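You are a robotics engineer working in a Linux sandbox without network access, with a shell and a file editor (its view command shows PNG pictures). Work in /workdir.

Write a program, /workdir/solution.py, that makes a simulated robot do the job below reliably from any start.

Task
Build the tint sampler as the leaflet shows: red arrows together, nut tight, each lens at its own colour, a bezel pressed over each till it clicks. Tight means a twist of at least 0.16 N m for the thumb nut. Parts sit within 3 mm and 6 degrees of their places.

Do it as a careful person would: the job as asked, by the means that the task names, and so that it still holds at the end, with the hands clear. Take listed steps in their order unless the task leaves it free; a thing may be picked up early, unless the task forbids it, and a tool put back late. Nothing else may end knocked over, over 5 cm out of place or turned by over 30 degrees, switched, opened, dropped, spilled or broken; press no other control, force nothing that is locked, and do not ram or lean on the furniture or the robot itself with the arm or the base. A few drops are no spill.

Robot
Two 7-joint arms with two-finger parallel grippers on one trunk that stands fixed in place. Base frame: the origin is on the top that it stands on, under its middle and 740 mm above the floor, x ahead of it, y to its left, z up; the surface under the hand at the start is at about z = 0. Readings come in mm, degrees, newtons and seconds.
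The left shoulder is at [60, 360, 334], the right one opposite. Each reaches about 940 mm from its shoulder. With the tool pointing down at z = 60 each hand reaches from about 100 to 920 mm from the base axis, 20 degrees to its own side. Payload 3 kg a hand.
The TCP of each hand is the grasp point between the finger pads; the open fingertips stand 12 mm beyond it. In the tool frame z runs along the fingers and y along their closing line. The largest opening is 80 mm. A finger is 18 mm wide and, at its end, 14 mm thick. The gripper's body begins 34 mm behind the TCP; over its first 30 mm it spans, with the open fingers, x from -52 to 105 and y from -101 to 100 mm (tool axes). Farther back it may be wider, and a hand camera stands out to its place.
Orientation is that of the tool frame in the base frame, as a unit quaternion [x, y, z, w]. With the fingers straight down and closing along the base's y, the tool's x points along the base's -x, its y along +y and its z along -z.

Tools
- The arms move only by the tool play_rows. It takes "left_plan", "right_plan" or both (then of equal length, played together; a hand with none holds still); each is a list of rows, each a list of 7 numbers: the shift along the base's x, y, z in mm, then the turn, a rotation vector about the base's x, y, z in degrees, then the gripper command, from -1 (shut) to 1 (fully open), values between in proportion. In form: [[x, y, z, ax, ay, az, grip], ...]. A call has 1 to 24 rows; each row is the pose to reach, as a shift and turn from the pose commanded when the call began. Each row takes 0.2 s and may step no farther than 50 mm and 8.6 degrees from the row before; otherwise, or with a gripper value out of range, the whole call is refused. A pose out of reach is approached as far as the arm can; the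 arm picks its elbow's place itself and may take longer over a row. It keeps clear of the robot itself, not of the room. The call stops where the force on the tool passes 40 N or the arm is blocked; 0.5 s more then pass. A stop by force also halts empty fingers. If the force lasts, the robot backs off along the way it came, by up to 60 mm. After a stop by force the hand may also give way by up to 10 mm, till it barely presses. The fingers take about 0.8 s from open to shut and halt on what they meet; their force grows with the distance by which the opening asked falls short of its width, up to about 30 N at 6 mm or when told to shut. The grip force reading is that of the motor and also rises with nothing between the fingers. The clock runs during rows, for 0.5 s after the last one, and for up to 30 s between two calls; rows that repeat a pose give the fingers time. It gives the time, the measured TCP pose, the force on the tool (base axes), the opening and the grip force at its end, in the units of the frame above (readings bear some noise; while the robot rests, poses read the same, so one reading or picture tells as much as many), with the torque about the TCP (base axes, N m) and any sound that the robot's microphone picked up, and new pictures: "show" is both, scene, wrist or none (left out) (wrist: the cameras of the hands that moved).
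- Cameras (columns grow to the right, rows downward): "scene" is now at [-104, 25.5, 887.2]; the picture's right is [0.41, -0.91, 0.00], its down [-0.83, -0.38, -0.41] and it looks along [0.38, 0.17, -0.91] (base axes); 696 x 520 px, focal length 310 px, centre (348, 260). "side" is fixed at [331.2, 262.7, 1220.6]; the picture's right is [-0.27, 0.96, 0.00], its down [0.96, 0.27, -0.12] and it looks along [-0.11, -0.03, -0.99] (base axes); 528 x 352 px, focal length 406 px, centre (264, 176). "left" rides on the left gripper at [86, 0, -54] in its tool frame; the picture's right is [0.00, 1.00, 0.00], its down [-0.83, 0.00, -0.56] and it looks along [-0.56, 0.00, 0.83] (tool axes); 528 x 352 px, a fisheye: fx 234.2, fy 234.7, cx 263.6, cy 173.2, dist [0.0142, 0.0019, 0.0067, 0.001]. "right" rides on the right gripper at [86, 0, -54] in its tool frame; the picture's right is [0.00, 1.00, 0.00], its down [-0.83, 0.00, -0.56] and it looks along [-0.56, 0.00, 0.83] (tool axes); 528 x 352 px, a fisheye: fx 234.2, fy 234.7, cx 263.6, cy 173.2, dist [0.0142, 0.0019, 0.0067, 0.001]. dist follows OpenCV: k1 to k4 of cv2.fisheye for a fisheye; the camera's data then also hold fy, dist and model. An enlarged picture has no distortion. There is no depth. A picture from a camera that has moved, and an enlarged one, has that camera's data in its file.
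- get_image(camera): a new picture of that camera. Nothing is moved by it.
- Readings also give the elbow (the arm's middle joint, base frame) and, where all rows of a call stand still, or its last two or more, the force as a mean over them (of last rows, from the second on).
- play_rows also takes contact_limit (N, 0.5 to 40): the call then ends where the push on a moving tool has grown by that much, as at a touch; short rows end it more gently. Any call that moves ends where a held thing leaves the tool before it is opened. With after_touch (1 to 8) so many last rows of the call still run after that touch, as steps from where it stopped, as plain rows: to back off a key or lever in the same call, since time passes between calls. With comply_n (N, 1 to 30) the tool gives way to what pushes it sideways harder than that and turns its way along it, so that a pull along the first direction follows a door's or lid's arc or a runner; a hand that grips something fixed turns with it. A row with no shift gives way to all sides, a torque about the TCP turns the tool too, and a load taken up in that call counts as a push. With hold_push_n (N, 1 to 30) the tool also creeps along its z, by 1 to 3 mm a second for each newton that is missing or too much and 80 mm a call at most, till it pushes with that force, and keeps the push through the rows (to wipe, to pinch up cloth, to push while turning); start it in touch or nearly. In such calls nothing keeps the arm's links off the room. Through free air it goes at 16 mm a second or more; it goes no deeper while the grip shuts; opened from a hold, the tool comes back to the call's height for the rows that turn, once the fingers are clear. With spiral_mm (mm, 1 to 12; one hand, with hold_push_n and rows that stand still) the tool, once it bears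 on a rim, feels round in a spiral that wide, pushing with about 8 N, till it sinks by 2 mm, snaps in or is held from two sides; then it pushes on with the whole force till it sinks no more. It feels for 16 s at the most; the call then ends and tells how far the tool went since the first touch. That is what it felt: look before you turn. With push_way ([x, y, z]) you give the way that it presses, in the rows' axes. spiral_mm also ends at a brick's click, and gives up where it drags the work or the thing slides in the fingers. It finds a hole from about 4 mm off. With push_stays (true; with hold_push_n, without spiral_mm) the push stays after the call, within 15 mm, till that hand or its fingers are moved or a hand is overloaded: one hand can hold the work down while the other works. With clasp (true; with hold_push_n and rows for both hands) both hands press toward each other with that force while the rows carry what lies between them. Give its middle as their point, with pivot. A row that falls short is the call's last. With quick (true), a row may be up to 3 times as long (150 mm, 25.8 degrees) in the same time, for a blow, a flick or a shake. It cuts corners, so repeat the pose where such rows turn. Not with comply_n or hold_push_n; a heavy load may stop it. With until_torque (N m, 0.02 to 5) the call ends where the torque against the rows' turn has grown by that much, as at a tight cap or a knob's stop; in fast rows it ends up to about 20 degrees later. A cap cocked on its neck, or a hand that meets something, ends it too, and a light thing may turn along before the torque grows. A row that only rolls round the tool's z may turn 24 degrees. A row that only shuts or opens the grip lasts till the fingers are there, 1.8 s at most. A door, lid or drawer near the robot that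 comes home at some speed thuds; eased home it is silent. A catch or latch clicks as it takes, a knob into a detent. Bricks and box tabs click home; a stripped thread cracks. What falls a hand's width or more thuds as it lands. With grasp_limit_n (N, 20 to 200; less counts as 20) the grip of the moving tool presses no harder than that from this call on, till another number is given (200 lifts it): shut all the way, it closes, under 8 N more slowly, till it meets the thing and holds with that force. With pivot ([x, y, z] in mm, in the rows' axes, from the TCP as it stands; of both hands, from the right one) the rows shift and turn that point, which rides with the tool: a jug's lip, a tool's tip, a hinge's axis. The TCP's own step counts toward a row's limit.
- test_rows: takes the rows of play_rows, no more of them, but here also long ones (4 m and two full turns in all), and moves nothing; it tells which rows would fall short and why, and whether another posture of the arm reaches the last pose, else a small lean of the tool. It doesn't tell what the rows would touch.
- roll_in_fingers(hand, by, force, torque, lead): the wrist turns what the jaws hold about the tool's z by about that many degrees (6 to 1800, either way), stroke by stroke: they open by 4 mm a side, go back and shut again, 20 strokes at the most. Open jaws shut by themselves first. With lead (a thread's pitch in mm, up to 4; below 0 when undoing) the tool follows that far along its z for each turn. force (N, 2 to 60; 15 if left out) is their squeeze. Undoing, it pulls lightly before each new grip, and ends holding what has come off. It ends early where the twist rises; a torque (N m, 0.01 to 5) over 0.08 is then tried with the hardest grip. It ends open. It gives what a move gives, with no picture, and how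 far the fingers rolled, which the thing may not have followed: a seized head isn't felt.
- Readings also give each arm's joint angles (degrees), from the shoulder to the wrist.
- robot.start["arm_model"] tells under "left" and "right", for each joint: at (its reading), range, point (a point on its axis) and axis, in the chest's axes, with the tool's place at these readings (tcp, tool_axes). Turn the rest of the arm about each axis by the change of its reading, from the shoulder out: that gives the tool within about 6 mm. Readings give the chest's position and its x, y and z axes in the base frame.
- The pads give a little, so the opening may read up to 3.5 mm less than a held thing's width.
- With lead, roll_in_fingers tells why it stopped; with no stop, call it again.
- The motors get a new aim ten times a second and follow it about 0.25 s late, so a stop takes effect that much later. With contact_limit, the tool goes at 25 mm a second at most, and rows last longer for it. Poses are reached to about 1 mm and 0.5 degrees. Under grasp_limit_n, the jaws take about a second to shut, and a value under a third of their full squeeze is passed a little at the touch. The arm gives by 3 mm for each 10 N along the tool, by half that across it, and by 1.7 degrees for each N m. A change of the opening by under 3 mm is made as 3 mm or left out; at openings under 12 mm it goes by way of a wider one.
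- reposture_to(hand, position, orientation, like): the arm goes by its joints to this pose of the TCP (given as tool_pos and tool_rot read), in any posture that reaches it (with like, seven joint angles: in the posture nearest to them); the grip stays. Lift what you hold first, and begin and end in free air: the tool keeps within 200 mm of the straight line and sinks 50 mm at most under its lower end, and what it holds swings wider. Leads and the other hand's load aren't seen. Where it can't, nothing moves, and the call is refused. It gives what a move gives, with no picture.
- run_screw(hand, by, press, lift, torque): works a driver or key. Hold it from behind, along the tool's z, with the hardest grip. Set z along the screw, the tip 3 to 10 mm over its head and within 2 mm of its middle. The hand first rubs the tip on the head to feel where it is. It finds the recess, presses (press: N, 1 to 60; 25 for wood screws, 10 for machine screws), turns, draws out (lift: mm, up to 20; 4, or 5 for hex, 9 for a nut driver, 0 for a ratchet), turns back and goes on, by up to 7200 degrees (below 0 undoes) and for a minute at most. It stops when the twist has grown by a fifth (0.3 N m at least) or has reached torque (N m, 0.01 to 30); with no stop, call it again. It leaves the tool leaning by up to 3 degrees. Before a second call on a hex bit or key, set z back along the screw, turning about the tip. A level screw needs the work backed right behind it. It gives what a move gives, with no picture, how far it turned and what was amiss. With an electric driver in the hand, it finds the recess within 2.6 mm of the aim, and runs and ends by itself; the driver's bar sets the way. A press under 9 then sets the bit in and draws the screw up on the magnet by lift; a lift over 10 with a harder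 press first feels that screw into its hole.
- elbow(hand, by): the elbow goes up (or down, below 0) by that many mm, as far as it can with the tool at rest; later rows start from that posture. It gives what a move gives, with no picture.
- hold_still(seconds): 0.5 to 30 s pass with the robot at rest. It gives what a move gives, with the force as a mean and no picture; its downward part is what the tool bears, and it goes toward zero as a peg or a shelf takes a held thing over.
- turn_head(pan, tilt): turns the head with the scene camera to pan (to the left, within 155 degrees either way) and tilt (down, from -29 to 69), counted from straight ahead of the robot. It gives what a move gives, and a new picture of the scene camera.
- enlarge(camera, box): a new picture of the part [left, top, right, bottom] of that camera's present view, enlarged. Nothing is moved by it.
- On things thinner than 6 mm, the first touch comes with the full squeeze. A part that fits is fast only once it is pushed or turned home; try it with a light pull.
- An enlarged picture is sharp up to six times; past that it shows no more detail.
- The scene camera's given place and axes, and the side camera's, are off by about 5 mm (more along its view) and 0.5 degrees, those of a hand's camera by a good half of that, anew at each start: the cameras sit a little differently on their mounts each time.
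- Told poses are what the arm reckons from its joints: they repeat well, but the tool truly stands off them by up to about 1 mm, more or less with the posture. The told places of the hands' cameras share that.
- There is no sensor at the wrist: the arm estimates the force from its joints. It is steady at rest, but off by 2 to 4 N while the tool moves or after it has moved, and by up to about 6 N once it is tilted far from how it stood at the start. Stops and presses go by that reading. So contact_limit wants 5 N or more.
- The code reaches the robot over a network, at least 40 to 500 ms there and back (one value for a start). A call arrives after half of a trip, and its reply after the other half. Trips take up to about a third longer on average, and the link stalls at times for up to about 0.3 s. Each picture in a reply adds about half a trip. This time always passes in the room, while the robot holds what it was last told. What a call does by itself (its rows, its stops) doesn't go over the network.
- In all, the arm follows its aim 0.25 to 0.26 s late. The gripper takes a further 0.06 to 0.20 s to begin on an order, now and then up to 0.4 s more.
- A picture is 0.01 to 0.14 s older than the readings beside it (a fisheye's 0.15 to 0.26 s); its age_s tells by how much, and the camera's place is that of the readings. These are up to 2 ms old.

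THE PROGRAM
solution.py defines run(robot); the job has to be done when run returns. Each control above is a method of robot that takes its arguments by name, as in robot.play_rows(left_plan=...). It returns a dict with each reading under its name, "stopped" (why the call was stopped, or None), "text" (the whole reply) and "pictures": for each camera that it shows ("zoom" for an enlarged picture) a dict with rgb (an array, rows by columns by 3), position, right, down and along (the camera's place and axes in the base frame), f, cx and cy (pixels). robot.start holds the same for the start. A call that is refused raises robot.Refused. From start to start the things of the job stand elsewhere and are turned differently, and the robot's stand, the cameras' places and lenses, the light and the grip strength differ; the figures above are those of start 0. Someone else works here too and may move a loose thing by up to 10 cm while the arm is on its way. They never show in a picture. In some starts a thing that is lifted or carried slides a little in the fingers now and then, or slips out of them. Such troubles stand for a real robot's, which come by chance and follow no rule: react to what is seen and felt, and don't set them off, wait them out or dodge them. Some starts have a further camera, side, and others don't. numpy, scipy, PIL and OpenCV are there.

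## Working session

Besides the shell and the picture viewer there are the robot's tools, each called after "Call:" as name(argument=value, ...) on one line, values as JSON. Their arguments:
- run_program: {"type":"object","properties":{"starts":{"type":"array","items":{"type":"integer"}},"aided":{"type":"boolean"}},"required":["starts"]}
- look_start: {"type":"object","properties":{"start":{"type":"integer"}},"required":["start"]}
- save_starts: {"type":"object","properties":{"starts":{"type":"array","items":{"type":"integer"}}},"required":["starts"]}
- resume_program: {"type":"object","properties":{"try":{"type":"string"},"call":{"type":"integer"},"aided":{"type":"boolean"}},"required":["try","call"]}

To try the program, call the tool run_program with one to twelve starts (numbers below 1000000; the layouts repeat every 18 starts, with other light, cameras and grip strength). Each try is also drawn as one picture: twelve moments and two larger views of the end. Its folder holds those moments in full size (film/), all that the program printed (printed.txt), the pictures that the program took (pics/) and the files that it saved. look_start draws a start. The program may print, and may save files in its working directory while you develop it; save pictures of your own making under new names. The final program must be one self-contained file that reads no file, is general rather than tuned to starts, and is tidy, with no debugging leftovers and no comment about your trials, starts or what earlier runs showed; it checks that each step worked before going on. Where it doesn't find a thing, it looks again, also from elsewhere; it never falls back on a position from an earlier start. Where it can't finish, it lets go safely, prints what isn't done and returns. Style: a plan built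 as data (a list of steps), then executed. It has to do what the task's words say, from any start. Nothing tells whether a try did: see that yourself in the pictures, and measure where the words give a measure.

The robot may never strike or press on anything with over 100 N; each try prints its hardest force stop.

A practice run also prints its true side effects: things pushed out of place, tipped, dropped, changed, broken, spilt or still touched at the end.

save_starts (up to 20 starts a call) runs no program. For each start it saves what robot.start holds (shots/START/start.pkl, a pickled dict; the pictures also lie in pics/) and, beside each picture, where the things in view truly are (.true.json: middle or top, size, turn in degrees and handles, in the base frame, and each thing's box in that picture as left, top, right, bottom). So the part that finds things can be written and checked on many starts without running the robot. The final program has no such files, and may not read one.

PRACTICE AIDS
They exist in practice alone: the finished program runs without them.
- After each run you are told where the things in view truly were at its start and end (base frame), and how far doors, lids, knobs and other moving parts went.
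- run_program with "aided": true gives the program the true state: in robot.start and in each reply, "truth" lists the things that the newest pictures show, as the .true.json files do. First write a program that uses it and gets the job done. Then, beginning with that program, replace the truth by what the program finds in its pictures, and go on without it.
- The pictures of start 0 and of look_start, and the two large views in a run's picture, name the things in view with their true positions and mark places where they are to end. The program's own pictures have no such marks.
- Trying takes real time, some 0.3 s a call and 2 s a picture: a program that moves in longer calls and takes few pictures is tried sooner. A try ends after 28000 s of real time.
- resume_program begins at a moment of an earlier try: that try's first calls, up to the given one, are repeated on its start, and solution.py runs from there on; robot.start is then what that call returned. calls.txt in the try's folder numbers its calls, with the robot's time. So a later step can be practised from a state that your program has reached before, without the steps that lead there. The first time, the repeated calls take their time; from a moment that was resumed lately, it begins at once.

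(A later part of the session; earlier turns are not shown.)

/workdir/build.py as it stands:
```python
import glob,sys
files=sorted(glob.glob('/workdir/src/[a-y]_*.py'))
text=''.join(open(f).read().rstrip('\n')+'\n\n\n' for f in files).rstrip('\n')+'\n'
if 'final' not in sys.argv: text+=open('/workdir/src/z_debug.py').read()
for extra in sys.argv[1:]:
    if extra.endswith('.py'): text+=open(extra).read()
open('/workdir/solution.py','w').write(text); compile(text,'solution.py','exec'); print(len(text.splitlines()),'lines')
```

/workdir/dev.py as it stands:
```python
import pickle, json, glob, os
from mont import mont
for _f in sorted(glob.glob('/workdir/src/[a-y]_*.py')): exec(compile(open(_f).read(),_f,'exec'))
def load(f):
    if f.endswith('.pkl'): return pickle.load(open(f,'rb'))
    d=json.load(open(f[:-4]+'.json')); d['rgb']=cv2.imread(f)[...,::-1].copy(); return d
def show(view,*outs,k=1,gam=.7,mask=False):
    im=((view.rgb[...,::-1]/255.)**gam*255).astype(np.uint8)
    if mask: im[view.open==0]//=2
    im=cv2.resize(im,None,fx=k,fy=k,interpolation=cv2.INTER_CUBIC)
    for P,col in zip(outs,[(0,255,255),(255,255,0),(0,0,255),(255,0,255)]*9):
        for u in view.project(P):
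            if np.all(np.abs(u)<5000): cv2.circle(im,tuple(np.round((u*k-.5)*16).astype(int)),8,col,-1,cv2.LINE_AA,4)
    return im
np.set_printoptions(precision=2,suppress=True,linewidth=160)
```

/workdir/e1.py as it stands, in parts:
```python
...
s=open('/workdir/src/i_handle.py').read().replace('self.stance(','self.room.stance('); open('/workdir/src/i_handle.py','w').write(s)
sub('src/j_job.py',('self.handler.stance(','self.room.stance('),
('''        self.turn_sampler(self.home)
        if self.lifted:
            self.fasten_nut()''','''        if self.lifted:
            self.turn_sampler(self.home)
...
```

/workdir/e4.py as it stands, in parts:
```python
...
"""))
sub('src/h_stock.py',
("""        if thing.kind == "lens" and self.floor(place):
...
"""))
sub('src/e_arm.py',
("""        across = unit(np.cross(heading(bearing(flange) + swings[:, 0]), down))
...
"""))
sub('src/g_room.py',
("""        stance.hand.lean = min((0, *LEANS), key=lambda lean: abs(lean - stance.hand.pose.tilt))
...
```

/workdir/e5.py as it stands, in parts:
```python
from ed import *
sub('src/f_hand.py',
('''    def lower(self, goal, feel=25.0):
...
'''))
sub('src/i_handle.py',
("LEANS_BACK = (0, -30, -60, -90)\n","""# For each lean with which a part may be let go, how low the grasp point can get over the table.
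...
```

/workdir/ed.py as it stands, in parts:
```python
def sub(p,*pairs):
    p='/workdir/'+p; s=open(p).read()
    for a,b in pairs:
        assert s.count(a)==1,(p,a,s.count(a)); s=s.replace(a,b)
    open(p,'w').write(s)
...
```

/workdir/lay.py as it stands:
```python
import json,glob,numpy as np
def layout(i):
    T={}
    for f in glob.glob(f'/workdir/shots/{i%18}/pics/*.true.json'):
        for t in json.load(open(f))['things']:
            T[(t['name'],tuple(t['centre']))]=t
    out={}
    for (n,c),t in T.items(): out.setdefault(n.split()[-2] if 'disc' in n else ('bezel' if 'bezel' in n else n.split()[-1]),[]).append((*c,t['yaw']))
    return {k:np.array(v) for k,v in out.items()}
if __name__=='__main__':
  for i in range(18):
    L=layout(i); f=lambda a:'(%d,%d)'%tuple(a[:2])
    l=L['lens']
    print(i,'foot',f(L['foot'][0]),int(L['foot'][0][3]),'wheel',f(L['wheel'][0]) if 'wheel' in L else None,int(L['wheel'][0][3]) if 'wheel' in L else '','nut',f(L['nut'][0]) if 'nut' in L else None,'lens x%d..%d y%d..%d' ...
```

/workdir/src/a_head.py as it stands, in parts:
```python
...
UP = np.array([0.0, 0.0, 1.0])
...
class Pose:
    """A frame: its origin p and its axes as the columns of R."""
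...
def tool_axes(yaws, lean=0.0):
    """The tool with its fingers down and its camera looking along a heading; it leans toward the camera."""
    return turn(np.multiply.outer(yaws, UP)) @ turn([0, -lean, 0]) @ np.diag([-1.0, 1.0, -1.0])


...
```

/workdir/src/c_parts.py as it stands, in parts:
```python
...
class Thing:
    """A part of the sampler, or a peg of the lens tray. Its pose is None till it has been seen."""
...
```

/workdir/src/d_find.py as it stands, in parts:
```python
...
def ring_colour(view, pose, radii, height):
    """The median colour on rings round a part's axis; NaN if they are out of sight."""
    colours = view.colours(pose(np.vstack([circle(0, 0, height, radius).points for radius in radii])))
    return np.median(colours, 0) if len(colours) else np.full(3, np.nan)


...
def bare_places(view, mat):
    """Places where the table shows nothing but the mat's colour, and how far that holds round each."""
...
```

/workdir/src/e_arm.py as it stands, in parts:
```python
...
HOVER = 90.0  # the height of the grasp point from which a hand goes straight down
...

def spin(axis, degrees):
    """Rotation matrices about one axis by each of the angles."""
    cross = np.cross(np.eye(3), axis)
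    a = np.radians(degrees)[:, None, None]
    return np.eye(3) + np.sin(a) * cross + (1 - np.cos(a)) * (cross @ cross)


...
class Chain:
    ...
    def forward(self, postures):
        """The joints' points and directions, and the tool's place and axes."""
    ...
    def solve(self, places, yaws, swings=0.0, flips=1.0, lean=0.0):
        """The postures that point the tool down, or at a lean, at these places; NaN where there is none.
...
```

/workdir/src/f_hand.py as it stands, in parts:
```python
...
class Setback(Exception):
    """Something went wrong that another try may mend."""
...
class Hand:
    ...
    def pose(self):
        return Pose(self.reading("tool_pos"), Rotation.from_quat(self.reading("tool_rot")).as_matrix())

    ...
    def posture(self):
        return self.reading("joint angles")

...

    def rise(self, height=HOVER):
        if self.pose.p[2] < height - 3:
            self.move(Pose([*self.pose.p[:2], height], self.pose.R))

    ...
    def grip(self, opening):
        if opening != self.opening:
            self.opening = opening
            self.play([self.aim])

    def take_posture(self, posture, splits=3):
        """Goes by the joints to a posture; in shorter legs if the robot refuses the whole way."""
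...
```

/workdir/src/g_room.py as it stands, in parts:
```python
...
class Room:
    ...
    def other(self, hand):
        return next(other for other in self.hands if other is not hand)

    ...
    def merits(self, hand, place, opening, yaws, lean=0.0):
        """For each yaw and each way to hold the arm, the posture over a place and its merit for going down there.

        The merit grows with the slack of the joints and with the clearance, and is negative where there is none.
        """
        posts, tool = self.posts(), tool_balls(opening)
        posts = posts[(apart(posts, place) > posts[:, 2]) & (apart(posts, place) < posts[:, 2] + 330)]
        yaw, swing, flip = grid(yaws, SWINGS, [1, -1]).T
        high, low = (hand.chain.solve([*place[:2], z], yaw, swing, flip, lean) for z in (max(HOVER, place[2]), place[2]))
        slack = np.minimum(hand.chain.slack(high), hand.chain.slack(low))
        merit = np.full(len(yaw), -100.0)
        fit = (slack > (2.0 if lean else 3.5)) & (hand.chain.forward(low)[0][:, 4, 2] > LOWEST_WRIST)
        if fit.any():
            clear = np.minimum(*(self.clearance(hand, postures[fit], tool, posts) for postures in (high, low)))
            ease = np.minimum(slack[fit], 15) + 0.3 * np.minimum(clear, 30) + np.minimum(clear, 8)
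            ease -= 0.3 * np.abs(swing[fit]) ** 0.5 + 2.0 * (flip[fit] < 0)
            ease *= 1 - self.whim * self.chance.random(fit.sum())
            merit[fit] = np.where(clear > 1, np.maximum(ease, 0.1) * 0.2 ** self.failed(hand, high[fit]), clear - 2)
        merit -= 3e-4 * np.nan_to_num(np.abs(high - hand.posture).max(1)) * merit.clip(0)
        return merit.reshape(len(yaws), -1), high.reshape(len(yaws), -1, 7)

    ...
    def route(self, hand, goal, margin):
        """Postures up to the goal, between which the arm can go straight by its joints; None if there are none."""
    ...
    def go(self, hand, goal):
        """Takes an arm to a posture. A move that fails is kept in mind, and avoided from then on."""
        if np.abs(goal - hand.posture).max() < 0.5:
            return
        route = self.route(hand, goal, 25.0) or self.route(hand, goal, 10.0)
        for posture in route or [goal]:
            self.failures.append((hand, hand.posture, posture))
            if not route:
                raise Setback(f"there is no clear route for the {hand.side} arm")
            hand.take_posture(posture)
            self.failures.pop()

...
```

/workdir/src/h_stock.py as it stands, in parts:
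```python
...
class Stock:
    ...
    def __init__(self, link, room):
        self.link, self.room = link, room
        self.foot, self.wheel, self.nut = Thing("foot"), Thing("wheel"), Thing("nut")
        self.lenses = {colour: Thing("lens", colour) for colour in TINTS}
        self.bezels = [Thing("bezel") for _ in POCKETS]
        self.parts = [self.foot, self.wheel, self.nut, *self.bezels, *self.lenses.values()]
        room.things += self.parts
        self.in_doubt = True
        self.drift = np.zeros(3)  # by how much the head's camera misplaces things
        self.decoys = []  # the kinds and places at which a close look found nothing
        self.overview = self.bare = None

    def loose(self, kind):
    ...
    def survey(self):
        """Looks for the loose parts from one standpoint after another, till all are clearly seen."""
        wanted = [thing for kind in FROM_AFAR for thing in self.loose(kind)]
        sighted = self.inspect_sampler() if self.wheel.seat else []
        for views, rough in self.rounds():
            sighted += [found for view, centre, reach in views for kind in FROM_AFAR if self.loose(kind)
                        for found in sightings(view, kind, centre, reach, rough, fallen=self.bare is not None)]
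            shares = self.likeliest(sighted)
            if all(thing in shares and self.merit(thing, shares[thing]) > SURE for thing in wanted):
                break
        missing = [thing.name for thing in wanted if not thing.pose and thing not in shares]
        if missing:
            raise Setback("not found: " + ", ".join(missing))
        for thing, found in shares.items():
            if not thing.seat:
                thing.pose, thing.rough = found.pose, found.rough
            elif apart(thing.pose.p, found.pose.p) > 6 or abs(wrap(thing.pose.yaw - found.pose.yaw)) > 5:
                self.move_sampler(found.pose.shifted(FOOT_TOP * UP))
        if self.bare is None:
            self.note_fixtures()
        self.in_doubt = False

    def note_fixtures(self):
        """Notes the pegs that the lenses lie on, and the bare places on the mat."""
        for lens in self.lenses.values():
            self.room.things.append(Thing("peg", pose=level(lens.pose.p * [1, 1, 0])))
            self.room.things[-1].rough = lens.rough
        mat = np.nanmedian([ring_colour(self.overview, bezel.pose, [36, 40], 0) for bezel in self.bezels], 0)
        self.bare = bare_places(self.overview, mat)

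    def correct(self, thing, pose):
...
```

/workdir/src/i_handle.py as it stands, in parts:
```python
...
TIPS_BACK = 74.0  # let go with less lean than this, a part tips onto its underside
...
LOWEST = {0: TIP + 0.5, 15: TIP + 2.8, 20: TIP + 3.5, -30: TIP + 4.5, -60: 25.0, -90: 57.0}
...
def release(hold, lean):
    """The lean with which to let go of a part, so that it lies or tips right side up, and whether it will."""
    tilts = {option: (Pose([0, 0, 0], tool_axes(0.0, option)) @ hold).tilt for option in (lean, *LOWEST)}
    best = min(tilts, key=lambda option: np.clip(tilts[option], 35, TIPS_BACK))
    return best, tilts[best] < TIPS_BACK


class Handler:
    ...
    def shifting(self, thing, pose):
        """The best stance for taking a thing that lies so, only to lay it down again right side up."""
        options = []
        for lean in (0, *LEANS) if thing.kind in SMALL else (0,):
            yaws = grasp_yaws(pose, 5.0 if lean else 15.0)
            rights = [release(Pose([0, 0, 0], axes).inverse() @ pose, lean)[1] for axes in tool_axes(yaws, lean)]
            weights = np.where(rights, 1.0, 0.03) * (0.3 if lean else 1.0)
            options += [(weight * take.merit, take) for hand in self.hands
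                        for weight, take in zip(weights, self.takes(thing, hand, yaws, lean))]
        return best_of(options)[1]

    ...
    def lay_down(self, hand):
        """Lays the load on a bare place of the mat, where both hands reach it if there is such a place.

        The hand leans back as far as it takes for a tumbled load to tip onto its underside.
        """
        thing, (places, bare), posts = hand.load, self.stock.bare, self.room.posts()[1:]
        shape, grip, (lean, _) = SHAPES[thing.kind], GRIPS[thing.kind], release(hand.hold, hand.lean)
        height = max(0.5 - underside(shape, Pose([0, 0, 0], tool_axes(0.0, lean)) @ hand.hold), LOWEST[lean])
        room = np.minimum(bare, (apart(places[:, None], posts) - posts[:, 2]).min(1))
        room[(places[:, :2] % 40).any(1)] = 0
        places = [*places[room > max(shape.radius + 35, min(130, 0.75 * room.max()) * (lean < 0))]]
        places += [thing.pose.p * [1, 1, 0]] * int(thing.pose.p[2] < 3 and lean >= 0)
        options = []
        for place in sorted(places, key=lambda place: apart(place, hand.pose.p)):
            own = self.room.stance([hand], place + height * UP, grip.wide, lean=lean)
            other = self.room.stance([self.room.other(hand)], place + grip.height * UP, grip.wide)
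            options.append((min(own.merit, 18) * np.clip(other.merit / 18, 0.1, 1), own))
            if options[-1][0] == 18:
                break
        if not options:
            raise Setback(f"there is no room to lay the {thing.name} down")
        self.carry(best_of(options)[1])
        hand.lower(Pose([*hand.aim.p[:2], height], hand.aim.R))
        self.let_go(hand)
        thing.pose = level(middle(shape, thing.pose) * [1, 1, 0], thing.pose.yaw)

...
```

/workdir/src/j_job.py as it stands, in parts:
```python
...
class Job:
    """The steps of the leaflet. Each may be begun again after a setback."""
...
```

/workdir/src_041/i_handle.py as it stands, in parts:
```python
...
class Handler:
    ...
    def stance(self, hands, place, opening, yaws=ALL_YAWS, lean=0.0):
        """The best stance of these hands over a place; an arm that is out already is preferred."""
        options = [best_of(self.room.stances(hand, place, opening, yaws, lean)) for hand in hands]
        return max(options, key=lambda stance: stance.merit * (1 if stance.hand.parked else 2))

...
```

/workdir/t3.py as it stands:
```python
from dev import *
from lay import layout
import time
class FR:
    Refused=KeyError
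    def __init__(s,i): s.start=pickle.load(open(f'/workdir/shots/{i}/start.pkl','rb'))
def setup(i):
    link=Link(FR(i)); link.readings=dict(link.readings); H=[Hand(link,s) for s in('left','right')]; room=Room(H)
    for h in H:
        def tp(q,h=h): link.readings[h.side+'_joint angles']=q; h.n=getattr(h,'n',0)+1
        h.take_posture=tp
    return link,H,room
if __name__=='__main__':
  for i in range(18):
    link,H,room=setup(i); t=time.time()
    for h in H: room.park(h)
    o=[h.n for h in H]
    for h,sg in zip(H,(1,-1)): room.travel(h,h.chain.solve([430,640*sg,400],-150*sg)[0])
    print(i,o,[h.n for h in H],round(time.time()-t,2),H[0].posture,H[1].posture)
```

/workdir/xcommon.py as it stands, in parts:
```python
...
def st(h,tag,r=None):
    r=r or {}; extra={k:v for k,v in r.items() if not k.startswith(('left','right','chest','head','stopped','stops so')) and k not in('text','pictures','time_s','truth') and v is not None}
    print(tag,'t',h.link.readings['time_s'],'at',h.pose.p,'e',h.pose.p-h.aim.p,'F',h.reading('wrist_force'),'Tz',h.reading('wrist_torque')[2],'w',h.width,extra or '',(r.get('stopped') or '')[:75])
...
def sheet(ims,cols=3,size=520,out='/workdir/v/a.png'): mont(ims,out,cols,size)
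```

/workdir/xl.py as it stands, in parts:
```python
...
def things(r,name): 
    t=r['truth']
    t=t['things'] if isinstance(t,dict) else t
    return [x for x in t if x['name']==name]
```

```bash
cd /workdir; cp -r src src_045; cat ed.py; cat > e6.py <<'E'
from ed import *
sub('src/e_arm.py',
('''def spin(axis, degrees):''','''def hover(lean):
    """A tool that leans back needs more room under it."""
    return HOVER - 0.8 * min(lean, 0)


def spin(axis, degrees):'''))
sub('src/f_hand.py',
('''    def rise(self, height=HOVER):
        if''','''    def rise(self, height=None):
        height = height or hover(self.lean)
        if'''))
sub('src/g_room.py',
('''        high, low = (hand.chain.solve([*place[:2], z], yaw, swing, flip, lean) for z in (max(HOVER, place[2]), place[2]))
''','''        heights = max(hover(lean), place[2]), place[2]
        high, low = (hand.chain.solve([*place[:2], z], yaw, swing, flip, lean) for z in heights)
'''),
('''        """Takes an arm to a posture. A move that fails is kept in mind, and avoided from then on."""''',
'''        """Takes an arm to a posture. A move that fails is avoided from then on, and one that is refused is undone."""'''),
('''            self.failures.append((hand, hand.posture, posture))
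            if not route:
                raise Setback(f"there is no clear route for the {hand.side} arm")
            hand.take_posture(posture)
''','''            start = hand.posture
            self.failures.append((hand, start, posture))
            if not route:
                raise Setback(f"there is no clear route for the {hand.side} arm")
            try:
                hand.take_posture(posture)
            except Refusal:
                hand.take_posture(start)
                raise
'''))
sub('src/i_handle.py',
('''    tilts = {option: (Pose([0, 0, 0], tool_axes(0.0, option)) @ hold).tilt for option in (lean, *LOWEST)}
    best = min(tilts, key=lambda option: np.clip(tilts[option], 35, TIPS_BACK))
''','''    tilts = {option: (Pose([0, 0, 0], tool_axes(0.0, option)) @ hold).tilt for option in LOWEST}
    best = min(tilts, key=lambda option: (np.clip(tilts[option], 35, TIPS_BACK), option != lean))
'''),
('''        options = []
        for place in sorted(places''','''        options, ample = [], 26 if lean < 0 else 18
        for place in sorted(places'''),
('''min(own.merit, 18) * np.clip''','''min(own.merit, ample) * np.clip'''),
('''options[-1][0] == 18''','''options[-1][0] == ample'''))
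E
python e6.py; ls runs/045_start1032/s*.pkl | head -30; cat xcommon.py; cat x6.py
```

```text
def sub(p,*pairs):
    p='/workdir/'+p; s=open(p).read()
    for a,b in pairs:
        assert s.count(a)==1,(p,a,s.count(a)); s=s.replace(a,b)
    open(p,'w').write(s)
def cut(p,start,end,new):
    p='/workdir/'+p; s=open(p).read(); a=s.index(start); b=s.index(end,a+1) if end else len(s)
    open(p,'w').write(s[:a]+new+s[b:])
runs/045_start1032/s045.pkl
runs/045_start1032/s049.pkl
runs/045_start1032/s055.pkl
runs/045_start1032/s208.pkl
runs/045_start1032/s224.pkl
runs/045_start1032/s303.pkl
runs/045_start1032/s332.pkl
runs/045_start1032/s488.pkl
import sys; sys.path.insert(0,'/workdir')
from dev import *
def snap(name,view,*outs,**k):
    cv2.imwrite(name+'.png',show(view,*outs,**k)); keep(name,view)
def keep(name,view):
    d=dict(view.__dict__); d['rgb']=d['rgb'].astype(np.uint8); pickle.dump(d,open(name+'.pkl','wb'))
def lv(f):
    v=View.__new__(View); v.__dict__=pickle.load(open(f,'rb')); v.rgb=v.rgb.astype(np.float32); return v
def pf(tag,f): print(tag,f.pose.p,'yaw %.2f'%f.pose.yaw,'tilt',f.pose.R[:2,2]*57.3,'sup %.2f'%f.support)
def st(h,tag,r=None):
    r=r or {}; extra={k:v for k,v in r.items() if not k.startswith(('left','right','chest','head','stopped','stops so')) and k not in('text','pictures','time_s','truth') and v is not None}
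    print(tag,'t',h.link.readings['time_s'],'at',h.pose.p,'e',h.pose.p-h.aim.p,'F',h.reading('wrist_force'),'Tz',h.reading('wrist_torque')[2],'w',h.width,extra or '',(r.get('stopped') or '')[:75])
def resumed(robot,start):
    s=pickle.load(open(f'/workdir/shots/{start%18}/start.pkl','rb'))
    class R:
        def __getattr__(self,n): return getattr(robot,n)
    r=R(); r.start=s; link=Link(r); L=Hand(link,'left'); R_=Hand(link,'right')
    link('hold_still',seconds=.5)
    for h in(L,R_): h.aim=h.pose; h.opening=h.width if h.reading('grip_force')<10 else 0
    return link,L,R_
def go(h,p,yaw,swing=0):
    q=h.chain.solve(np.array(p,float),yaw,swing)[0]; t=h.link.readings['time_s']; q0=h.posture
    try: h.take_posture(q); print('go',p,yaw,swing,'dt %.1f'%(h.link.readings['time_s']-t),'q',h.posture.round(),'err',np.abs(h.posture-q).max().round(1),(h.pose.p-p).round(1))
    except Setback as e: print('FAIL',p,yaw,swing,q,e)
def lv(f):
    v=View.__new__(View); v.__dict__=pickle.load(open(f,'rb')); v.rgb=v.rgb.astype(np.float32)
    if isinstance(v.camera,tuple): v.camera=Pose(*v.camera)
    return v
def V(run,n): return lv(glob.glob(f'/workdir/runs/{run}*/v{n:03d}_*.pkl')[0])
def sheet(ims,cols=3,size=520,out='/workdir/v/a.png'): mont(ims,out,cols,size)


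# ---- resume from a dumped state, and do the next steps
def restored(robot):
    import glob,pickle
    for f in sorted(glob.glob('/workdir/runs/0[4-9]*/s[0-9]*.pkl')):
        d=pickle.load(open(f,'rb')); r=d['readings']
        if abs(r['time_s']-robot.start['time_s'])<1.5 and np.abs(np.subtract(r['left_tool_pos'],robot.start['left_tool_pos'])).max()+np.abs(np.subtract(r['right_tool_pos'],robot.start['right_tool_pos'])).max()<3: break
    else: raise SystemExit('no state')
    start=int(f.split('start')[1].split('/')[0].split('_')[0]); print(f)
    s=pickle.load(open(f'/workdir/shots/{start%18}/start.pkl','rb'))
    class R:
        def __getattr__(self,n): return getattr(robot,n)
    r=R(); r.start=s; job=Job(r); _S['job']=job; job.link('hold_still',seconds=.5); st=job.stock
    for h in job.hands: h.aim=h.pose; h.opening=round(h.width) if h.reading('grip_force')<10 and h.width>5 else 0; h.lens=robot.get_image(camera=h.side)['pictures'][h.side]
    job.room.things+=[Thing('peg') for _ in d['things'][len(job.room.things):]]
    for t,(k,c,p,seat) in zip(job.room.things,d['things']): t.pose=p and Pose(*p); t.seat=seat and Pose(*seat)
    job.room.leaflet=Pose(*d['leaflet']); st.bare=d['bare']; st.in_doubt=True
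    for h,l in zip(job.hands,d['loads']):
        if l: h.load,h.hold=job.room.things[l[0]],Pose(l[1],l[2])
    job.pockets={c:Pose(POCKETS[k]) for k,c in enumerate('grey brown orange yellow green blue purple pink'.split())}
    job.home=st.foot.pose.yaw; job.handler.free_hands()
    for h in job.hands: job.room.park(h)
    for h in job.hands: h.grip(80.); h.calibrate()
    nxt=1 if not st.wheel.seat else 2 if not st.nut.seat else 3+sum(bool(t.seat) for t in st.parts[3:])
    return job,nxt
def run(robot):
    job,nxt=restored(robot)
    for step in PLAN[nxt:nxt+STEPS]:
        if job.attempt(step): return print('FAILED')
    print('ok')
STEPS=1
```

```bash
cd /workdir; cat > t48.py <<'E'
from t3 import *
import sys
def restore(f):
    d=pickle.load(open(f,'rb')); start=int(f.split('start')[1].split('/')[0])
    job=Job(FR(start%18)); job.link.readings=dict(d['readings']); st=job.stock
    job.room.things+=[Thing('peg') for _ in d['things'][len(job.room.things):]]
    for t,(k,c,p,seat) in zip(job.room.things,d['things']): t.pose=p and Pose(*p); t.seat=seat and Pose(*seat)
    job.room.leaflet=Pose(*d['leaflet']); st.bare=d['bare']
    for h,l in zip(job.hands,d['loads']):
        if l: h.load,h.hold=job.room.things[l[0]],Pose(l[1],l[2])
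    return job
class Done(Exception): pass
if __name__=='__main__':
  for f in sorted(glob.glob('runs/04[45]_*/s[0-9]*.pkl')):
    job=restore(f); h=next((h for h in job.hands if h.load),None)
    if not h: continue
    def carry(st):
        t1=time.time(); r=job.room.route(h,st.posture,25.) or job.room.route(h,st.posture,10.)
        P,_,p,A=h.chain.forward(st.posture[None]); print(f[5:],h.side,'from',h.pose.p.round(),h.lean,'to',p[0].round(),'merit %.1f'%st.merit,st.posture.round(),'route',r and len(r),'t %.1f %.1f'%(t1-t0,time.time()-t1)); raise Done
    job.handler.carry=carry; t0=time.time()
    try: job.handler.lay_down(h)
    except Done: pass
E
python t48.py
```

```text
045_start1032/s045.pkl right from [132. 112.  87.] -60 to [120. 120. 162.] merit 14.7 [ 76.  61.  -3.  66.  23. 141.  16.] route 1 t 0.4 0.0
045_start1032/s049.pkl right from [138. 124.  97.] -65 to [120. 120. 162.] merit 14.6 [ 76.  61.  -3.  66.  23. 141.  16.] route 1 t 0.4 0.0
045_start1032/s055.pkl right from [144. 109.  90.] -85 to [120. 120. 162.] merit 14.8 [ 76.  61.  -3.  66.  23. 141.  16.] route 1 t 0.4 0.0
045_start1032/s208.pkl right from [298. -20.  90.] 20 to [ 120. -160.  162.] merit 14.3 [ 29. -55. 115. 164.  -5.  70. -46.] route None t 0.4 3.1
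045_start1032/s303.pkl left from [ 104. -102.   90.] 20 to [ 120. -120.  162.] merit 11.5 [-32. -60. 130. 105. -24.  93. -48.] route None t 0.4 1.0
045_start1032/s332.pkl left from [ 312. -391.   90.] 20 to [ 120. -120.  162.] merit 11.4 [-32. -60. 130. 105. -24.  93. -48.] route None t 0.3 1.2
045_start1033/s178.pkl left from [411. 112. 128.] 5 to [320. 360. 162.] merit 25.9 [-88.  41.  54. 141.  15.  92.  34.] route 2 t 0.4 0.1
045_start1033/s259.pkl right from [146. 119.  90.] -65 to [120. 120. 162.] merit 16.4 [ 76.  61.  -3.  66.  23. 141.  16.] route 1 t 0.5 0.0
045_start1033/s261.pkl right from [117. 112.  90.] -75 to [120. 120. 162.] merit 16.4 [ 76.  61.  -3.  66.  23. 141.  16.] route 1 t 0.5 0.0
045_start1033/s262.pkl right from [118. 113.  89.] -80 to [120. 120. 162.] merit 16.5 [ 76.  61.  -3.  66.  23. 141.  16.] route 1 t 0.5 0.0
045_start1033/s263.pkl right from [417. -69. 147.] -30 to [120. 120. 162.] merit 16.2 [ 76.  61.  -3.  66.  23. 141.  16.] route 1 t 0.5 0.0
```

```bash
cd /workdir; python - <<'E'
import json,glob,collections
for i in range(18):
    f=glob.glob(f'shots/{i}/pics/*scene.true.json')[0]; d=json.load(open(f)); d=d if isinstance(d,list) else d.get('things',d)
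    if i==0: print(d[0])
    print(i,[(t['name'],[round(x) for x in (t.get('middle') or t.get('top'))],t['size']) for t in d if not any(k in t['name'] for k in('lens','bezel','wheel','nut','foot'))])
E
```

```text
{'name': 'sampler foot', 'centre': [290.0, 230.0, 29.0], 'size': [252.0, 252.0, 57.0], 'yaw': -90.0, 'tilt': 0, 'foot_top_z': [0.0, 57.0], 'box': [300, 212, 381, 286]}
0 []
1 []
2 []
3 []
4 []
5 []
6 []
7 []
8 []
9 []
10 []
11 []
12 []
13 []
14 []
15 []
16 []
17 []
```

```bash
cd /workdir; ls runs/045_start1032/pics | head -5; python - <<'E'
from xcommon import *
ims=[]
for r in ('045_start1030','045_start1031','045_start1032','045_start1033'):
    f=sorted(glob.glob(f'runs/{r}/pics/*scene*.png'))[1 if len(glob.glob(f'runs/{r}/pics/*scene*.png'))>1 else 0]; ims.append(cv2.imread(f))
sheet(ims,2,700)
E
```

```text
000_left.json
000_left.png
000_right.json
000_right.png
000_scene.json
```

View /workdir/v/a.png

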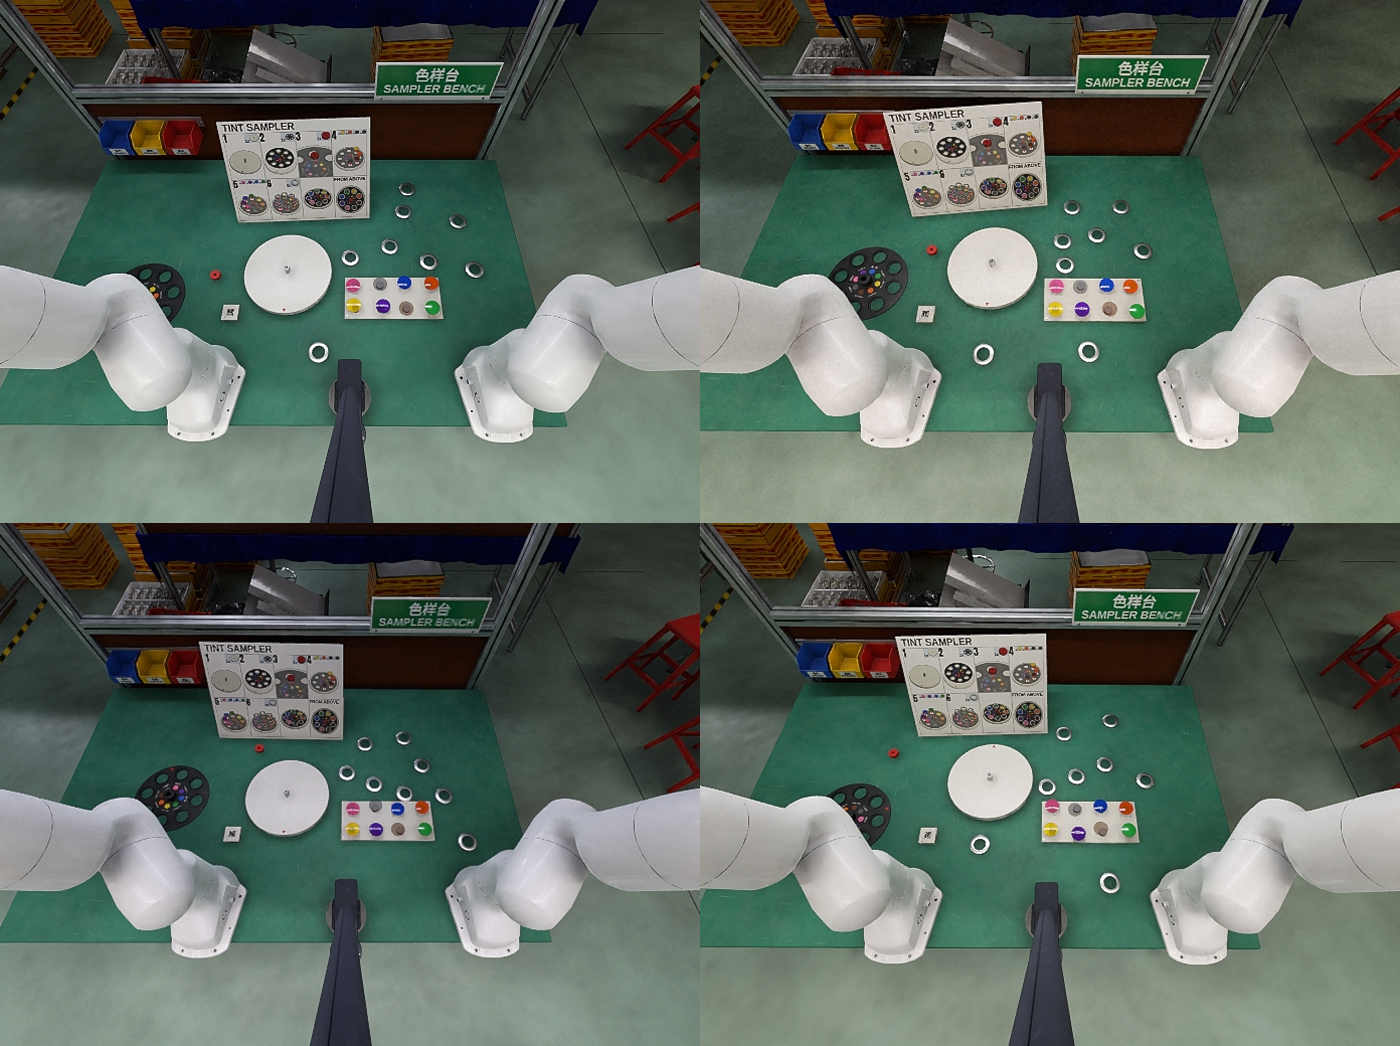

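```bash
cd /workdir; cat > e7.py <<'E'
from ed import *
sub('src/h_stock.py',
('''        self.overview = self.bare = None
''','''        self.overview = self.mat = self.bare = None
'''),
('fallen=self.bare is not None','fallen=self.mat is not None'),
('''        if self.bare is None:
            self.note_fixtures()
        self.in_doubt = False
''','''        if self.mat is None:
            self.note_fixtures()
        self.bare, self.in_doubt = bare_places(self.overview, self.mat), False
'''),
('''and the bare places on the mat."""''','''and the colour of the mat."""'''),
('''        mat = np.nanmedian([ring_colour(self.overview, bezel.pose, [36, 40], 0) for bezel in self.bezels], 0)
        self.bare = bare_places(self.overview, mat)
''','''        self.mat = np.nanmedian([ring_colour(self.overview, bezel.pose, [36, 40], 0) for bezel in self.bezels], 0)
'''))
sub('src/i_handle.py',
('''min(130, 0.75 * room.max())''','''min(100, 0.6 * room.max())'''),
('''            other = self.room.stance([self.room.other(hand)], place + grip.height * UP, grip.wide)
''','''            other = self.room.stance([hand if lean < 0 else self.room.other(hand)], place + grip.height * UP, grip.wide)
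'''))
sub('x6.py',("st.bare=d['bare'];","st.bare=d['bare']; st.mat=np.array([45.,105,80]);"))
E
python e7.py; python t48.py; cat t35.py
```

```text
045_start1032/s045.pkl right from [132. 112.  87.] -60 to [ 440. -360.  162.] merit 31.2 [-11.  45.   6.  98.  10. 127.  10.] route 2 t 0.3 0.1
045_start1032/s049.pkl right from [138. 124.  97.] -65 to [ 440. -360.  162.] merit 31.5 [-11.  45.   6.  98.  10. 127.  10.] route 2 t 0.3 0.2
045_start1032/s055.pkl right from [144. 109.  90.] -85 to [ 440. -360.  162.] merit 31.3 [-11.  45.   6.  98.  10. 127.  10.] route 2 t 0.3 0.1
045_start1032/s208.pkl right from [298. -20.  90.] 20 to [ 280. -400.  162.] merit 29.5 [-87.  33.  47. 142.  13.  97.  26.] route 2 t 0.4 0.2
045_start1032/s303.pkl left from [ 104. -102.   90.] 20 to [520. 640. 162.] merit 28.8 [-23.  56. -37.  92.  79. 131.  25.] route 2 t 0.8 0.1
045_start1032/s332.pkl left from [ 312. -391.   90.] 20 to [520. 640. 162.] merit 29.2 [-23.  56. -37.  92.  79. 131.  25.] route 2 t 0.5 0.2
045_start1033/s178.pkl left from [411. 112. 128.] 5 to [360. 360. 162.] merit 27.1 [-82.  44.  52. 135.  17.  92.  36.] route 1 t 0.3 0.0
045_start1033/s259.pkl right from [146. 119.  90.] -65 to [ 480. -360.  162.] merit 28.9 [-24.  29.  -4. 130.  65. 101.  19.] route 2 t 0.9 0.2
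045_start1033/s261.pkl right from [117. 112.  90.] -75 to [ 480. -360.  162.] merit 28.9 [-24.  29.  -4. 130.  65. 101.  19.] route 2 t 0.9 0.2
045_start1033/s262.pkl right from [118. 113.  89.] -80 to [ 480. -360.  162.] merit 28.9 [-24.  29.  -4. 130.  65. 101.  19.] route 2 t 0.9 0.2
045_start1033/s263.pkl right from [417. -69. 147.] -30 to [ 480. -360.  162.] merit 29.2 [-24.  29.  -4. 130.  65. 101.  19.] route 1 t 0.5 0.0
exec(open('xcommon.py').read())
from lay import layout
import types,multiprocessing as mp
BZ=json.load(open('bezels.json'))
ORDER=['grey','brown','orange','yellow','green','blue','purple','pink']
def true_lenses(start):
    best=[]
    for f in glob.glob(f'/workdir/shots/{start%18}/pics/*.true.json'):
        l=[t['centre'] for t in json.load(open(f))['things'] if 'disc' in t['name']]
        if len(l)>len(best): best=l
    return dict(zip(ORDER,best)) if len(best)==8 else None
def one(run):
    start=int(run.split('start')[1]); L=layout(start); L['bezel']=np.array(BZ[str(start%18)])
    R=[]
    for f in sorted(glob.glob(run+'/pics/*.png')):
        n=int(os.path.basename(f)[:3]); kind=os.path.basename(f)[4:-4]
        if n==0: continue
        d=load(f); v=View(d,told_camera(d))
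        if kind=='scene' and R: break
        if not R and kind!='scene': continue
        if v.camera.p[2]<300: break
        if kind!='zoom': R.append([v])
        else: R[-1].append(v)
    room=types.SimpleNamespace(things=[],leaflet=find_leaflet(R[0][0]).pose); s=Stock(None,room); s.overview=R[0][0]; used=[0]
    def rounds():
        for k,(whole,*zooms) in enumerate(R):
            used[0]+=1
            def enlarge(points):
                return min(zooms,key=lambda z:np.abs(z.project(points).clip(-300,900).mean(0)-z.size/2).sum())
            if zooms: yield s.views(whole,enlarge),k==0
    s.rounds=rounds; last={}
    o=s.likeliest; s.likeliest=lambda x:last.setdefault('a',[]).append(o(x)) or last['a'][-1]
    try: s.survey()
    except Setback as e: return f'{run[5:]} {e}'
    T=true_lenses(start); out=f'{run[5:]} rounds {used[0]}/{len(R)}'
    err=lambda t:apart(T[t.colour],t.pose.p) if t.kind=='lens' and T else apart(L[t.kind],t.pose.p).min() if t.kind in L else -1
    w=max(s.parts,key=err); B=np.array([b.pose.p for b in s.bezels])
    m=sorted((round(float(s.merit(t,f))-.05,2),t.name) for t,f in last['a'][-1].items())[:2]
    return out+f' worst {w.name} {err(w):.0f} bezels {max(apart(B,b).min() for b in L["bezel"]):.0f} {"" if T else "noT"} {m}'
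runs=[r for r in sorted(glob.glob('runs/0*')) if r>='runs/036' and r[:8] not in('runs/039','runs/040')]
if len(sys.argv)>1: runs=[r for r in sorted(glob.glob('runs/0*')) if any(a in r for a in sys.argv[1:])]
with mp.Pool(2) as P:
    for r in P.imap(one,runs): print(r,flush=True)
```

```bash
cd /workdir; time python t35.py 038_ 041_ 042_ 045_ 2>&1 | cut -c1-200; time python t10.py 2>&1 | tail -22 | cut -c1-200
```

```text
038_start72 rounds 2/2 worst nut 10 bezels 10  [(0.71, 'bezel'), (0.73, 'yellow lens')]
038_start78 rounds 1/1 worst bezel 9 bezels 9  [(0.64, 'bezel'), (0.65, 'grey lens')]
038_start80 rounds 2/2 worst bezel 15 bezels 15  [(0.49, 'brown lens'), (0.7, 'bezel')]
038_start81 rounds 2/2 worst bezel 12 bezels 12  [(0.63, 'green lens'), (0.67, 'orange lens')]
038_start82 rounds 2/2 worst bezel 9 bezels 9  [(0.67, 'bezel'), (0.73, 'bezel')]
038_start89 rounds 2/2 worst bezel 13 bezels 13  [(0.71, 'bezel'), (0.74, 'bezel')]
041_start73 rounds 1/1 worst bezel 6 bezels 6  [(0.64, 'bezel'), (0.68, 'pink lens')]
041_start76 rounds 2/2 worst nut 7 bezels 4  [(0.69, 'bezel'), (0.73, 'bezel')]
041_start83 rounds 2/2 worst bezel 9 bezels 9  [(0.71, 'pink lens'), (0.72, 'bezel')]
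041_start84 rounds 2/2 worst wheel 10 bezels 5  [(0.77, 'pink lens'), (0.78, 'bezel')]
041_start85 rounds 1/1 worst wheel 11 bezels 11  [(0.73, 'bezel'), (0.74, 'bezel')]
041_start86 rounds 1/1 worst bezel 16 bezels 16  [(0.72, 'bezel'), (0.73, 'pink lens')]
041_start87 rounds 2/2 worst nut 14 bezels 11  [(0.69, 'bezel'), (0.71, 'purple lens')]
041_start99 rounds 2/2 worst bezel 30 bezels 30  [(0.64, 'green lens'), (0.67, 'orange lens')]
042_start1010 rounds 1/4 worst bezel 18 bezels 18  [(0.64, 'pink lens'), (0.7, 'bezel')]
042_start1011 rounds 2/2 worst foot 7 bezels 6  [(0.7, 'pink lens'), (0.75, 'bezel')]
042_start1013 rounds 2/2 worst bezel 108 bezels 4  [(0.7, 'pink lens'), (0.75, 'bezel')]
042_start1015 rounds 2/2 worst nut 12 bezels 12  [(0.75, 'bezel'), (0.75, 'bezel')]
042_start1017 rounds 4/4 worst bezel 15 bezels 15  [(0.64, 'orange lens'), (0.67, 'brown lens')]
042_start1024 rounds 1/1 worst wheel 10 bezels 10  [(0.71, 'grey lens'), (0.72, 'pink lens')]
045_start1030 rounds 2/2 worst pink lens 6 bezels 6  [(0.73, 'bezel'), (0.75, 'pink lens')]
045_start1031 rounds 2/2 worst bezel 106 bezels 6  [(0.71, 'bezel'), (0.71, 'bezel')]
045_start1032 rounds 1/1 worst wheel 16 bezels 15  [(0.67, 'bezel'), (0.68, 'grey lens')]
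045_start1033 rounds 2/2 worst bezel 17 bezels 17  [(0.72, 'pink lens'), (0.73, 'brown lens')]
0 13s park[3, 3] visit30 wL21/22(4) nL30/22(4) sw18:270 sw23:255 lR18/28(4) bR32/26(4) TURN-180 bL30/15(5) bR24/RELAY[ 74. 219.]lean
1 9s park[3, 3] visit30 wL31/31(4) sw24:270 sw24:270 lL27/16(4) lL26/29(4) lL28/25(4) bL32/26(4) bR31/26(4) bR30/26(4) bR19/23(4)
2 9s park[3, 3] visit30 sw20:285 sw23:255 lL27/19(4) lL26/21(4) bR31/26(4) bR32/26(4) bR32/26(4) bR30/26(4) bR30/24(4)
3 7s park[3, 3] visit30 wL20/24(4) sw21:285 sw23:255 lL27/19(4) lL26/21(4) bR31/26(4) bR32/26(4) bR20/23(4)
4 8s park[3, 3] visit30 wL18/24(4) sw20:285 sw23:255 lL27/19(4) lL26/21(4) bR31/26(4) bR31/26(4) bR30/26(4) bR26/26(4) bR19/23(4)
5 7s park[3, 3] visit30 wL19/31(4) sw23:255 sw24:270 lL26/16(4) lL26/29(4) lL27/25(4) bR28/26(4)
6 10s park[3, 3] visit30 sw20:285 sw23:255 lL26/20(4) lL27/21(4) bL31/26(4) bR32/26(4) bR23/26(4) bR20/25(4) bL24/RELAY[ 197. -350.]lean
7 7s park[3, 3] visit30 wL19/31(4) sw24:270 sw23:270 lL27/18(4) lL27/20(4) lL28/29(4) bR31/26(4) bR32/26(4) bR26/26(4) bL25/20(4)
8 15s park[3, 3] visit30 sw14:300 sw19:270 lR24/27(4) TURN-180 lR17/29(4) lR26/29(4) TURN0 bR29/26(4) TURN-180 bL30/17(4) bL16 FAIL[[-32. 162.   0.] there is no clear route for the left arm] bL7 FAIL[
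9 7s park[3, 2] visit30 wL30/30(4) sw23:255 sw20:285 TURN-180 lR14/RELAY[ 174. -458.]lean lR22/16(4) TURN0 bR31/17(4) bR31/11 TURN-180 bR32/12(4) bR29/17(4) bR17/11 TURN0 bR4/RELAY[  -1. -491.]lean
10 14s park[3, 3] visit30 nL29/20(4) sw17:300 sw23:255 lL26/20(4) lL26/16(4) bR19/25(5) bR28/RELAY[135. 227.]lean bR27/RELAY[588.  12.]lean
11 9s park[3, 2] visit30 wL23/27(4) sw22:285 sw23:270 lL26/18(4) lL26/24(4) bR31/25(4) bR29/26(4) bR22/25(4) bR19/25(4) bL25/RELAY[  69. -214.]lean
12 10s park[3, 3] visit30 wL18/20(4) nL30/20(4) sw17:300 sw23:255 lL27/19(4) bL31/16(5) bL25/19(5) bL24/25(4)
13 6s park[3, 3] visit30 wL22/31(4) sw24:270 sw23:270 lL27/RELAY[ 232. -325.]lean lL26/30(4) bL29/26(4) bL27/16(4) bR20/23(4)
14 10s park[3, 3] visit30 wL31/31(4) sw24:270 sw24:270 lL26/16(4) lL27/29(4) lL28/26(4) bR31/26(4) bR17/25(5) bL29/RELAY[  60. -188.]lean
15 7s park[3, 3] visit30 nL28/23(4) sw20:285 sw23:255 bR31/26(4) TURN-180 bR30/26(4)
16 8s park[3, 3] visit30 sw21:285 sw23:255 lL27/19(4) lL26/21(4) bR31/26(4) bR32/26(4) bR27/26(4) bR31/26(4) bL26/24(4)
17 11s park[3, 3] visit30 sw24:270 sw24:270 lL26/17(4) lL26/29(4) bL29/14(4) bR25/26(4) bL30/RELAY[ 247. -370.]lean bL30/RELAY[ 114. -211.]lean
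real	3m30.926s
user	6m42.991s
sys	0m4.358s

real	1m30.548s
user	2m52.455s
sys	0m2.331s
```

```bash
cd /workdir; cat t10.py; python - <<'E'
import json; print(json.load(open('bezels.json'))['8'], len(json.load(open('bezels.json'))['5']))
E
grep -l "" runs/*start{8,26,44,62,80,98}/trace.txt 2>/dev/null
```

```text
exec(open('xcommon.py').read())
from lay import layout
from t3 import FR
import time,sys
BZ=json.load(open('bezels.json'))
ORDER=[3,2,1,0,7,6,5,4]
def fake(i):
    job=Job(FR(i)); job.link.readings=dict(job.link.readings); L=layout(i); st=job.stock
    for h in job.hands:
        def tp(q,h=h):
            r=job.link.readings; r[h.side+'_joint angles']=q; _,_,p,R=h.chain.forward(q[None]); r[h.side+'_tool_pos']=p[0]; r[h.side+'_tool_rot']=Rotation.from_matrix(R[0]).as_quat(); h.n=getattr(h,'n',0)+1; h.aim=h.pose
        h.take_posture=tp
        p=np.array([*h.pose.p[:2],max(333,h.pose.p[2])]); reach=(p-h.chain.shoulder)*[1,1,0]
        p=p+unit(reach)*min(440-apart(reach),0)
        tp(h.chain.solve(p,h.yaw)[0])
    for h in job.hands: job.room.park(h)
    pic=job.link.readings['pictures']['scene']; job.room.leaflet=find_leaflet(View(pic,told_camera(pic))).pose
    lv_=lambda r,z:level([r[0],r[1],z],r[3]-90 if len(r)>3 else 0)
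    st.foot.pose=lv_(L['foot'][0],0); st.wheel.pose=lv_(L['wheel'][0],0); st.nut.pose=lv_(L['nut'][0],0)
    for t,r in zip(st.lenses.values(),L['lens']): t.pose=lv_(r,20); job.room.things.append(Thing('peg',pose=lv_(r,0)))
    for t,r in zip(st.bezels,BZ[str(i)]): t.pose=lv_(r,0)
    return job
def one(i):
    job=fake(i); st,H,room=job.stock,job.handler,job.room; out=['park%s'%[h.n for h in job.hands]]; t0=time.time()
    def do(things,seat,tries=0):
        thing,take,direct=H.choose(things,seat); h=take.hand; h.n=0; tag='%s%s%.0f'%(thing.kind[0],h.side[0].upper(),take.merit)
        try:
            room.travel(take); h.load=thing; g=grasp_point(thing.kind,thing.pose); h.hold=Pose(g,h.pose.R).inverse()@thing.pose
            job.link.readings[h.side+'_width']=GRIPS[thing.kind].width
            if direct:
                s=H.over(h,seat,[seat.yaw+h.yaw-thing.pose.yaw]) if thing.kind=='wheel' else H.over(h,seat)
                out.append(tag+'/%.0f'%s.merit); H.carry(s)
                if h.n>3: out[-1]+='(%d)'%h.n
            else: out.append(tag+'/RELAY%s'%thing.pose.p[:2].round()+'lean'*(h.lean>5))
        except Setback as e:
            out.append(tag+' FAIL[%s %s]'%(thing.pose.p.round(),e))
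            if tries<8: h.load=None; return do(things,seat,tries+1)
        h.load=None; thing.pose=seat; return thing
    def ts(yaw):
        if abs(wrap(st.wheel.pose.yaw-yaw))>10: out.append('TURN%.0f'%wrap(yaw-job.home)); st.move_sampler(level(st.wheel.pose.p,yaw))
    job.turn_sampler=ts
    try: H.visit=None; s=room.stance(H.hands,[*st.foot.pose.p[:2],HOVER],80,st.foot.pose.yaw + grid([-70, 70], range(-45, 46, 15)).sum(1)); out.append('visit%.0f'%s.merit); room.travel(s)
    except Setback as e: out.append('FAIL visit %s'%e)
    W=st.foot.pose.shifted(22*UP); do([st.wheel],W); st.fit(st.wheel,Pose([0,0,0])); st.fit(st.foot,Pose(-22*UP)); job.home=W.yaw
    do([st.nut],W.shifted(32*UP)); st.fit(st.nut,Pose(24*UP))
    for h in job.hands:
        s,span=room.swivel(h,W.p+48*UP,44); out.append('sw%.0f:%d'%(s.merit,span))
    for k,t in zip(ORDER,st.lenses.values()):
        if t.pose:
            job.bring_within_reach('lens',Pose(POCKETS[k])); do([t],st.wheel.pose@Pose(POCKETS[k])); st.fit(t,Pose(POCKETS[k]))
    B=[b for b in st.bezels if b.pose]
    for k in ORDER[:len(B)]:
        job.bring_within_reach('bezel',Pose(POCKETS[k])); b=do(B,st.wheel.pose@Pose(POCKETS[k])); B.remove(b); st.fit(b,Pose(POCKETS[k]))
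    job.turn_sampler_back()
    try: job.stand_clear()
    except Setback as e: out.append('FAIL end')
    import re
    keep=[o for o in out if not re.fullmatch(r'\w\w(1[2-9]|[23]\d)/(1[2-9]|[23]\d)',o)]
    return '%d %.0fs '%(i,time.time()-t0)+' '.join(keep)
if __name__=='__main__':
    from multiprocessing import Pool
    for r in Pool().imap(one,list(map(int,sys.argv[1:])) or range(18)): print(r,flush=True)
[[423.0, 54.0], [254.0, -19.0], [-32.0, 162.0], [288.0, -110.0], [334.0, -31.0], [206.29999999999998, -228.42499999999998], [358.5250000000001, -215.17499999999998], [275.2, 81.47500000000001]] 7
runs/036_start62/trace.txt
runs/038_start80/trace.txt
```

```bash
cd /workdir; python t10.py 8 | fold -w 220; grep -n "SETBACK\|REFUS\|LEG" runs/038_start80/trace.txt | cut -c1-200; grep "travel" runs/038_start80/trace.txt | tail -12 | cut -c1-150
```

```text
8 15s park[3, 3] visit30 sw14:300 sw19:270 lR24/27(4) TURN-180 lR17/29(4) lR26/29(4) TURN0 bR29/26(4) TURN-180 bL30/17(4) bL16 FAIL[[-32. 162.   0.] there is no clear route for the left arm] bL7 FAIL[[-32. 162.   0.] the
re is no clear route for the left arm] bR11/RELAY[-32. 162.]lean
13:  72.7    REFUSED reposture_to was refused: it found no way there; nothing moved call 39
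14:  77.0    REFUSED reposture_to was refused: it found no way there; nothing moved call 40
95: 397.8    REFUSED reposture_to was refused: it found no way there; nothing moved call 187
96: 397.8    REFUSED reposture_to was refused: it found no way there; nothing moved call 187
97: 400.6    REFUSED reposture_to was refused: it found no way there; nothing moved call 188
109: 431.1    SETBACK the brown lens leans call 203
112: 434.7    SETBACK the brown lens leans call 205
119: 470.2    REFUSED reposture_to was refused: it found no way there; nothing moved call 223
120: 470.2    REFUSED reposture_to was refused: it found no way there; nothing moved call 223
180: 666.1    REFUSED reposture_to was refused: it found no way there; nothing moved call 326
181: 666.1    REFUSED reposture_to was refused: it found no way there; nothing moved call 326
261: 935.3    SETBACK the wheel is not where it was call 462
291:1046.4    SETBACK the right hand stopped: stopped in row 2 (right hand): the arm was blocked (arm near the robot's body); the commanded pose is now the measured one call 521
294:1078.8    REFUSED reposture_to was refused: it found no way there; nothing moved call 534
295:1082.0    REFUSED reposture_to was refused: it found no way there; nothing moved call 535
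306:1101.6    SETBACK there is no clear route for the left arm call 546
 962.9   travel right merit 25.5 [ 365. -215.   90.] yaw 45 [-10.  -1.  36. 167.   2.  14. -21.]
 980.9   travel right merit 23.7 [323. 237.  90.] yaw 105 [ 66.  37.  -0. 103.   0.  40. -39.]
1003.4   travel right merit 21.8 [254. -20.  90.] yaw 180 [  56.    6.    4.  158.   -2.   17. -119.]
1016.5   travel right merit 25.0 [287. 184.  90.] yaw 240 [  64.   28.    4.  119.   -3.   33. -171.]
1042.3   travel right merit 16.6 [ 211. -230.   90.] yaw 240 [ 108.    9.  -80.  164. -148.  -17.  -62.]
1067.5   travel left merit 28.6 [ 210. -230.   90.] yaw 225 [ 73.  31.   2. 114.  -2.  35. -58.]
1086.3   travel left merit 16.1 [227. 176.  90.] yaw 15 [ -4.  15.  63. 156. 141. -22. -70.]
1122.9   travel right merit 11.9 [-37. 159.  90.] yaw 180 [ 21.  70.  74. 127. -72.  54. -42.]
1137.2   travel right merit 30.8 [400. -80.  90.] yaw 165 [  -8.   18.   42.  142.   -2.   34. -130.]
1146.5   travel right merit 31.5 [400. -80.  91.] yaw 120 [ 37.  11.   2. 149.  -1.  20. -80.]
1159.5   travel right merit 22.4 [177. 213.  90.] yaw 105 [ 78.  28.   0. 120.  -0.  33. -26.]
1200.5   travel right merit 19.9 [248. 254.  91.] yaw 240 [  72.   35.    1.  106.   -0.   39. -167.]
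```

```bash
cd /workdir; python build.py
```

```text
1955 lines
```

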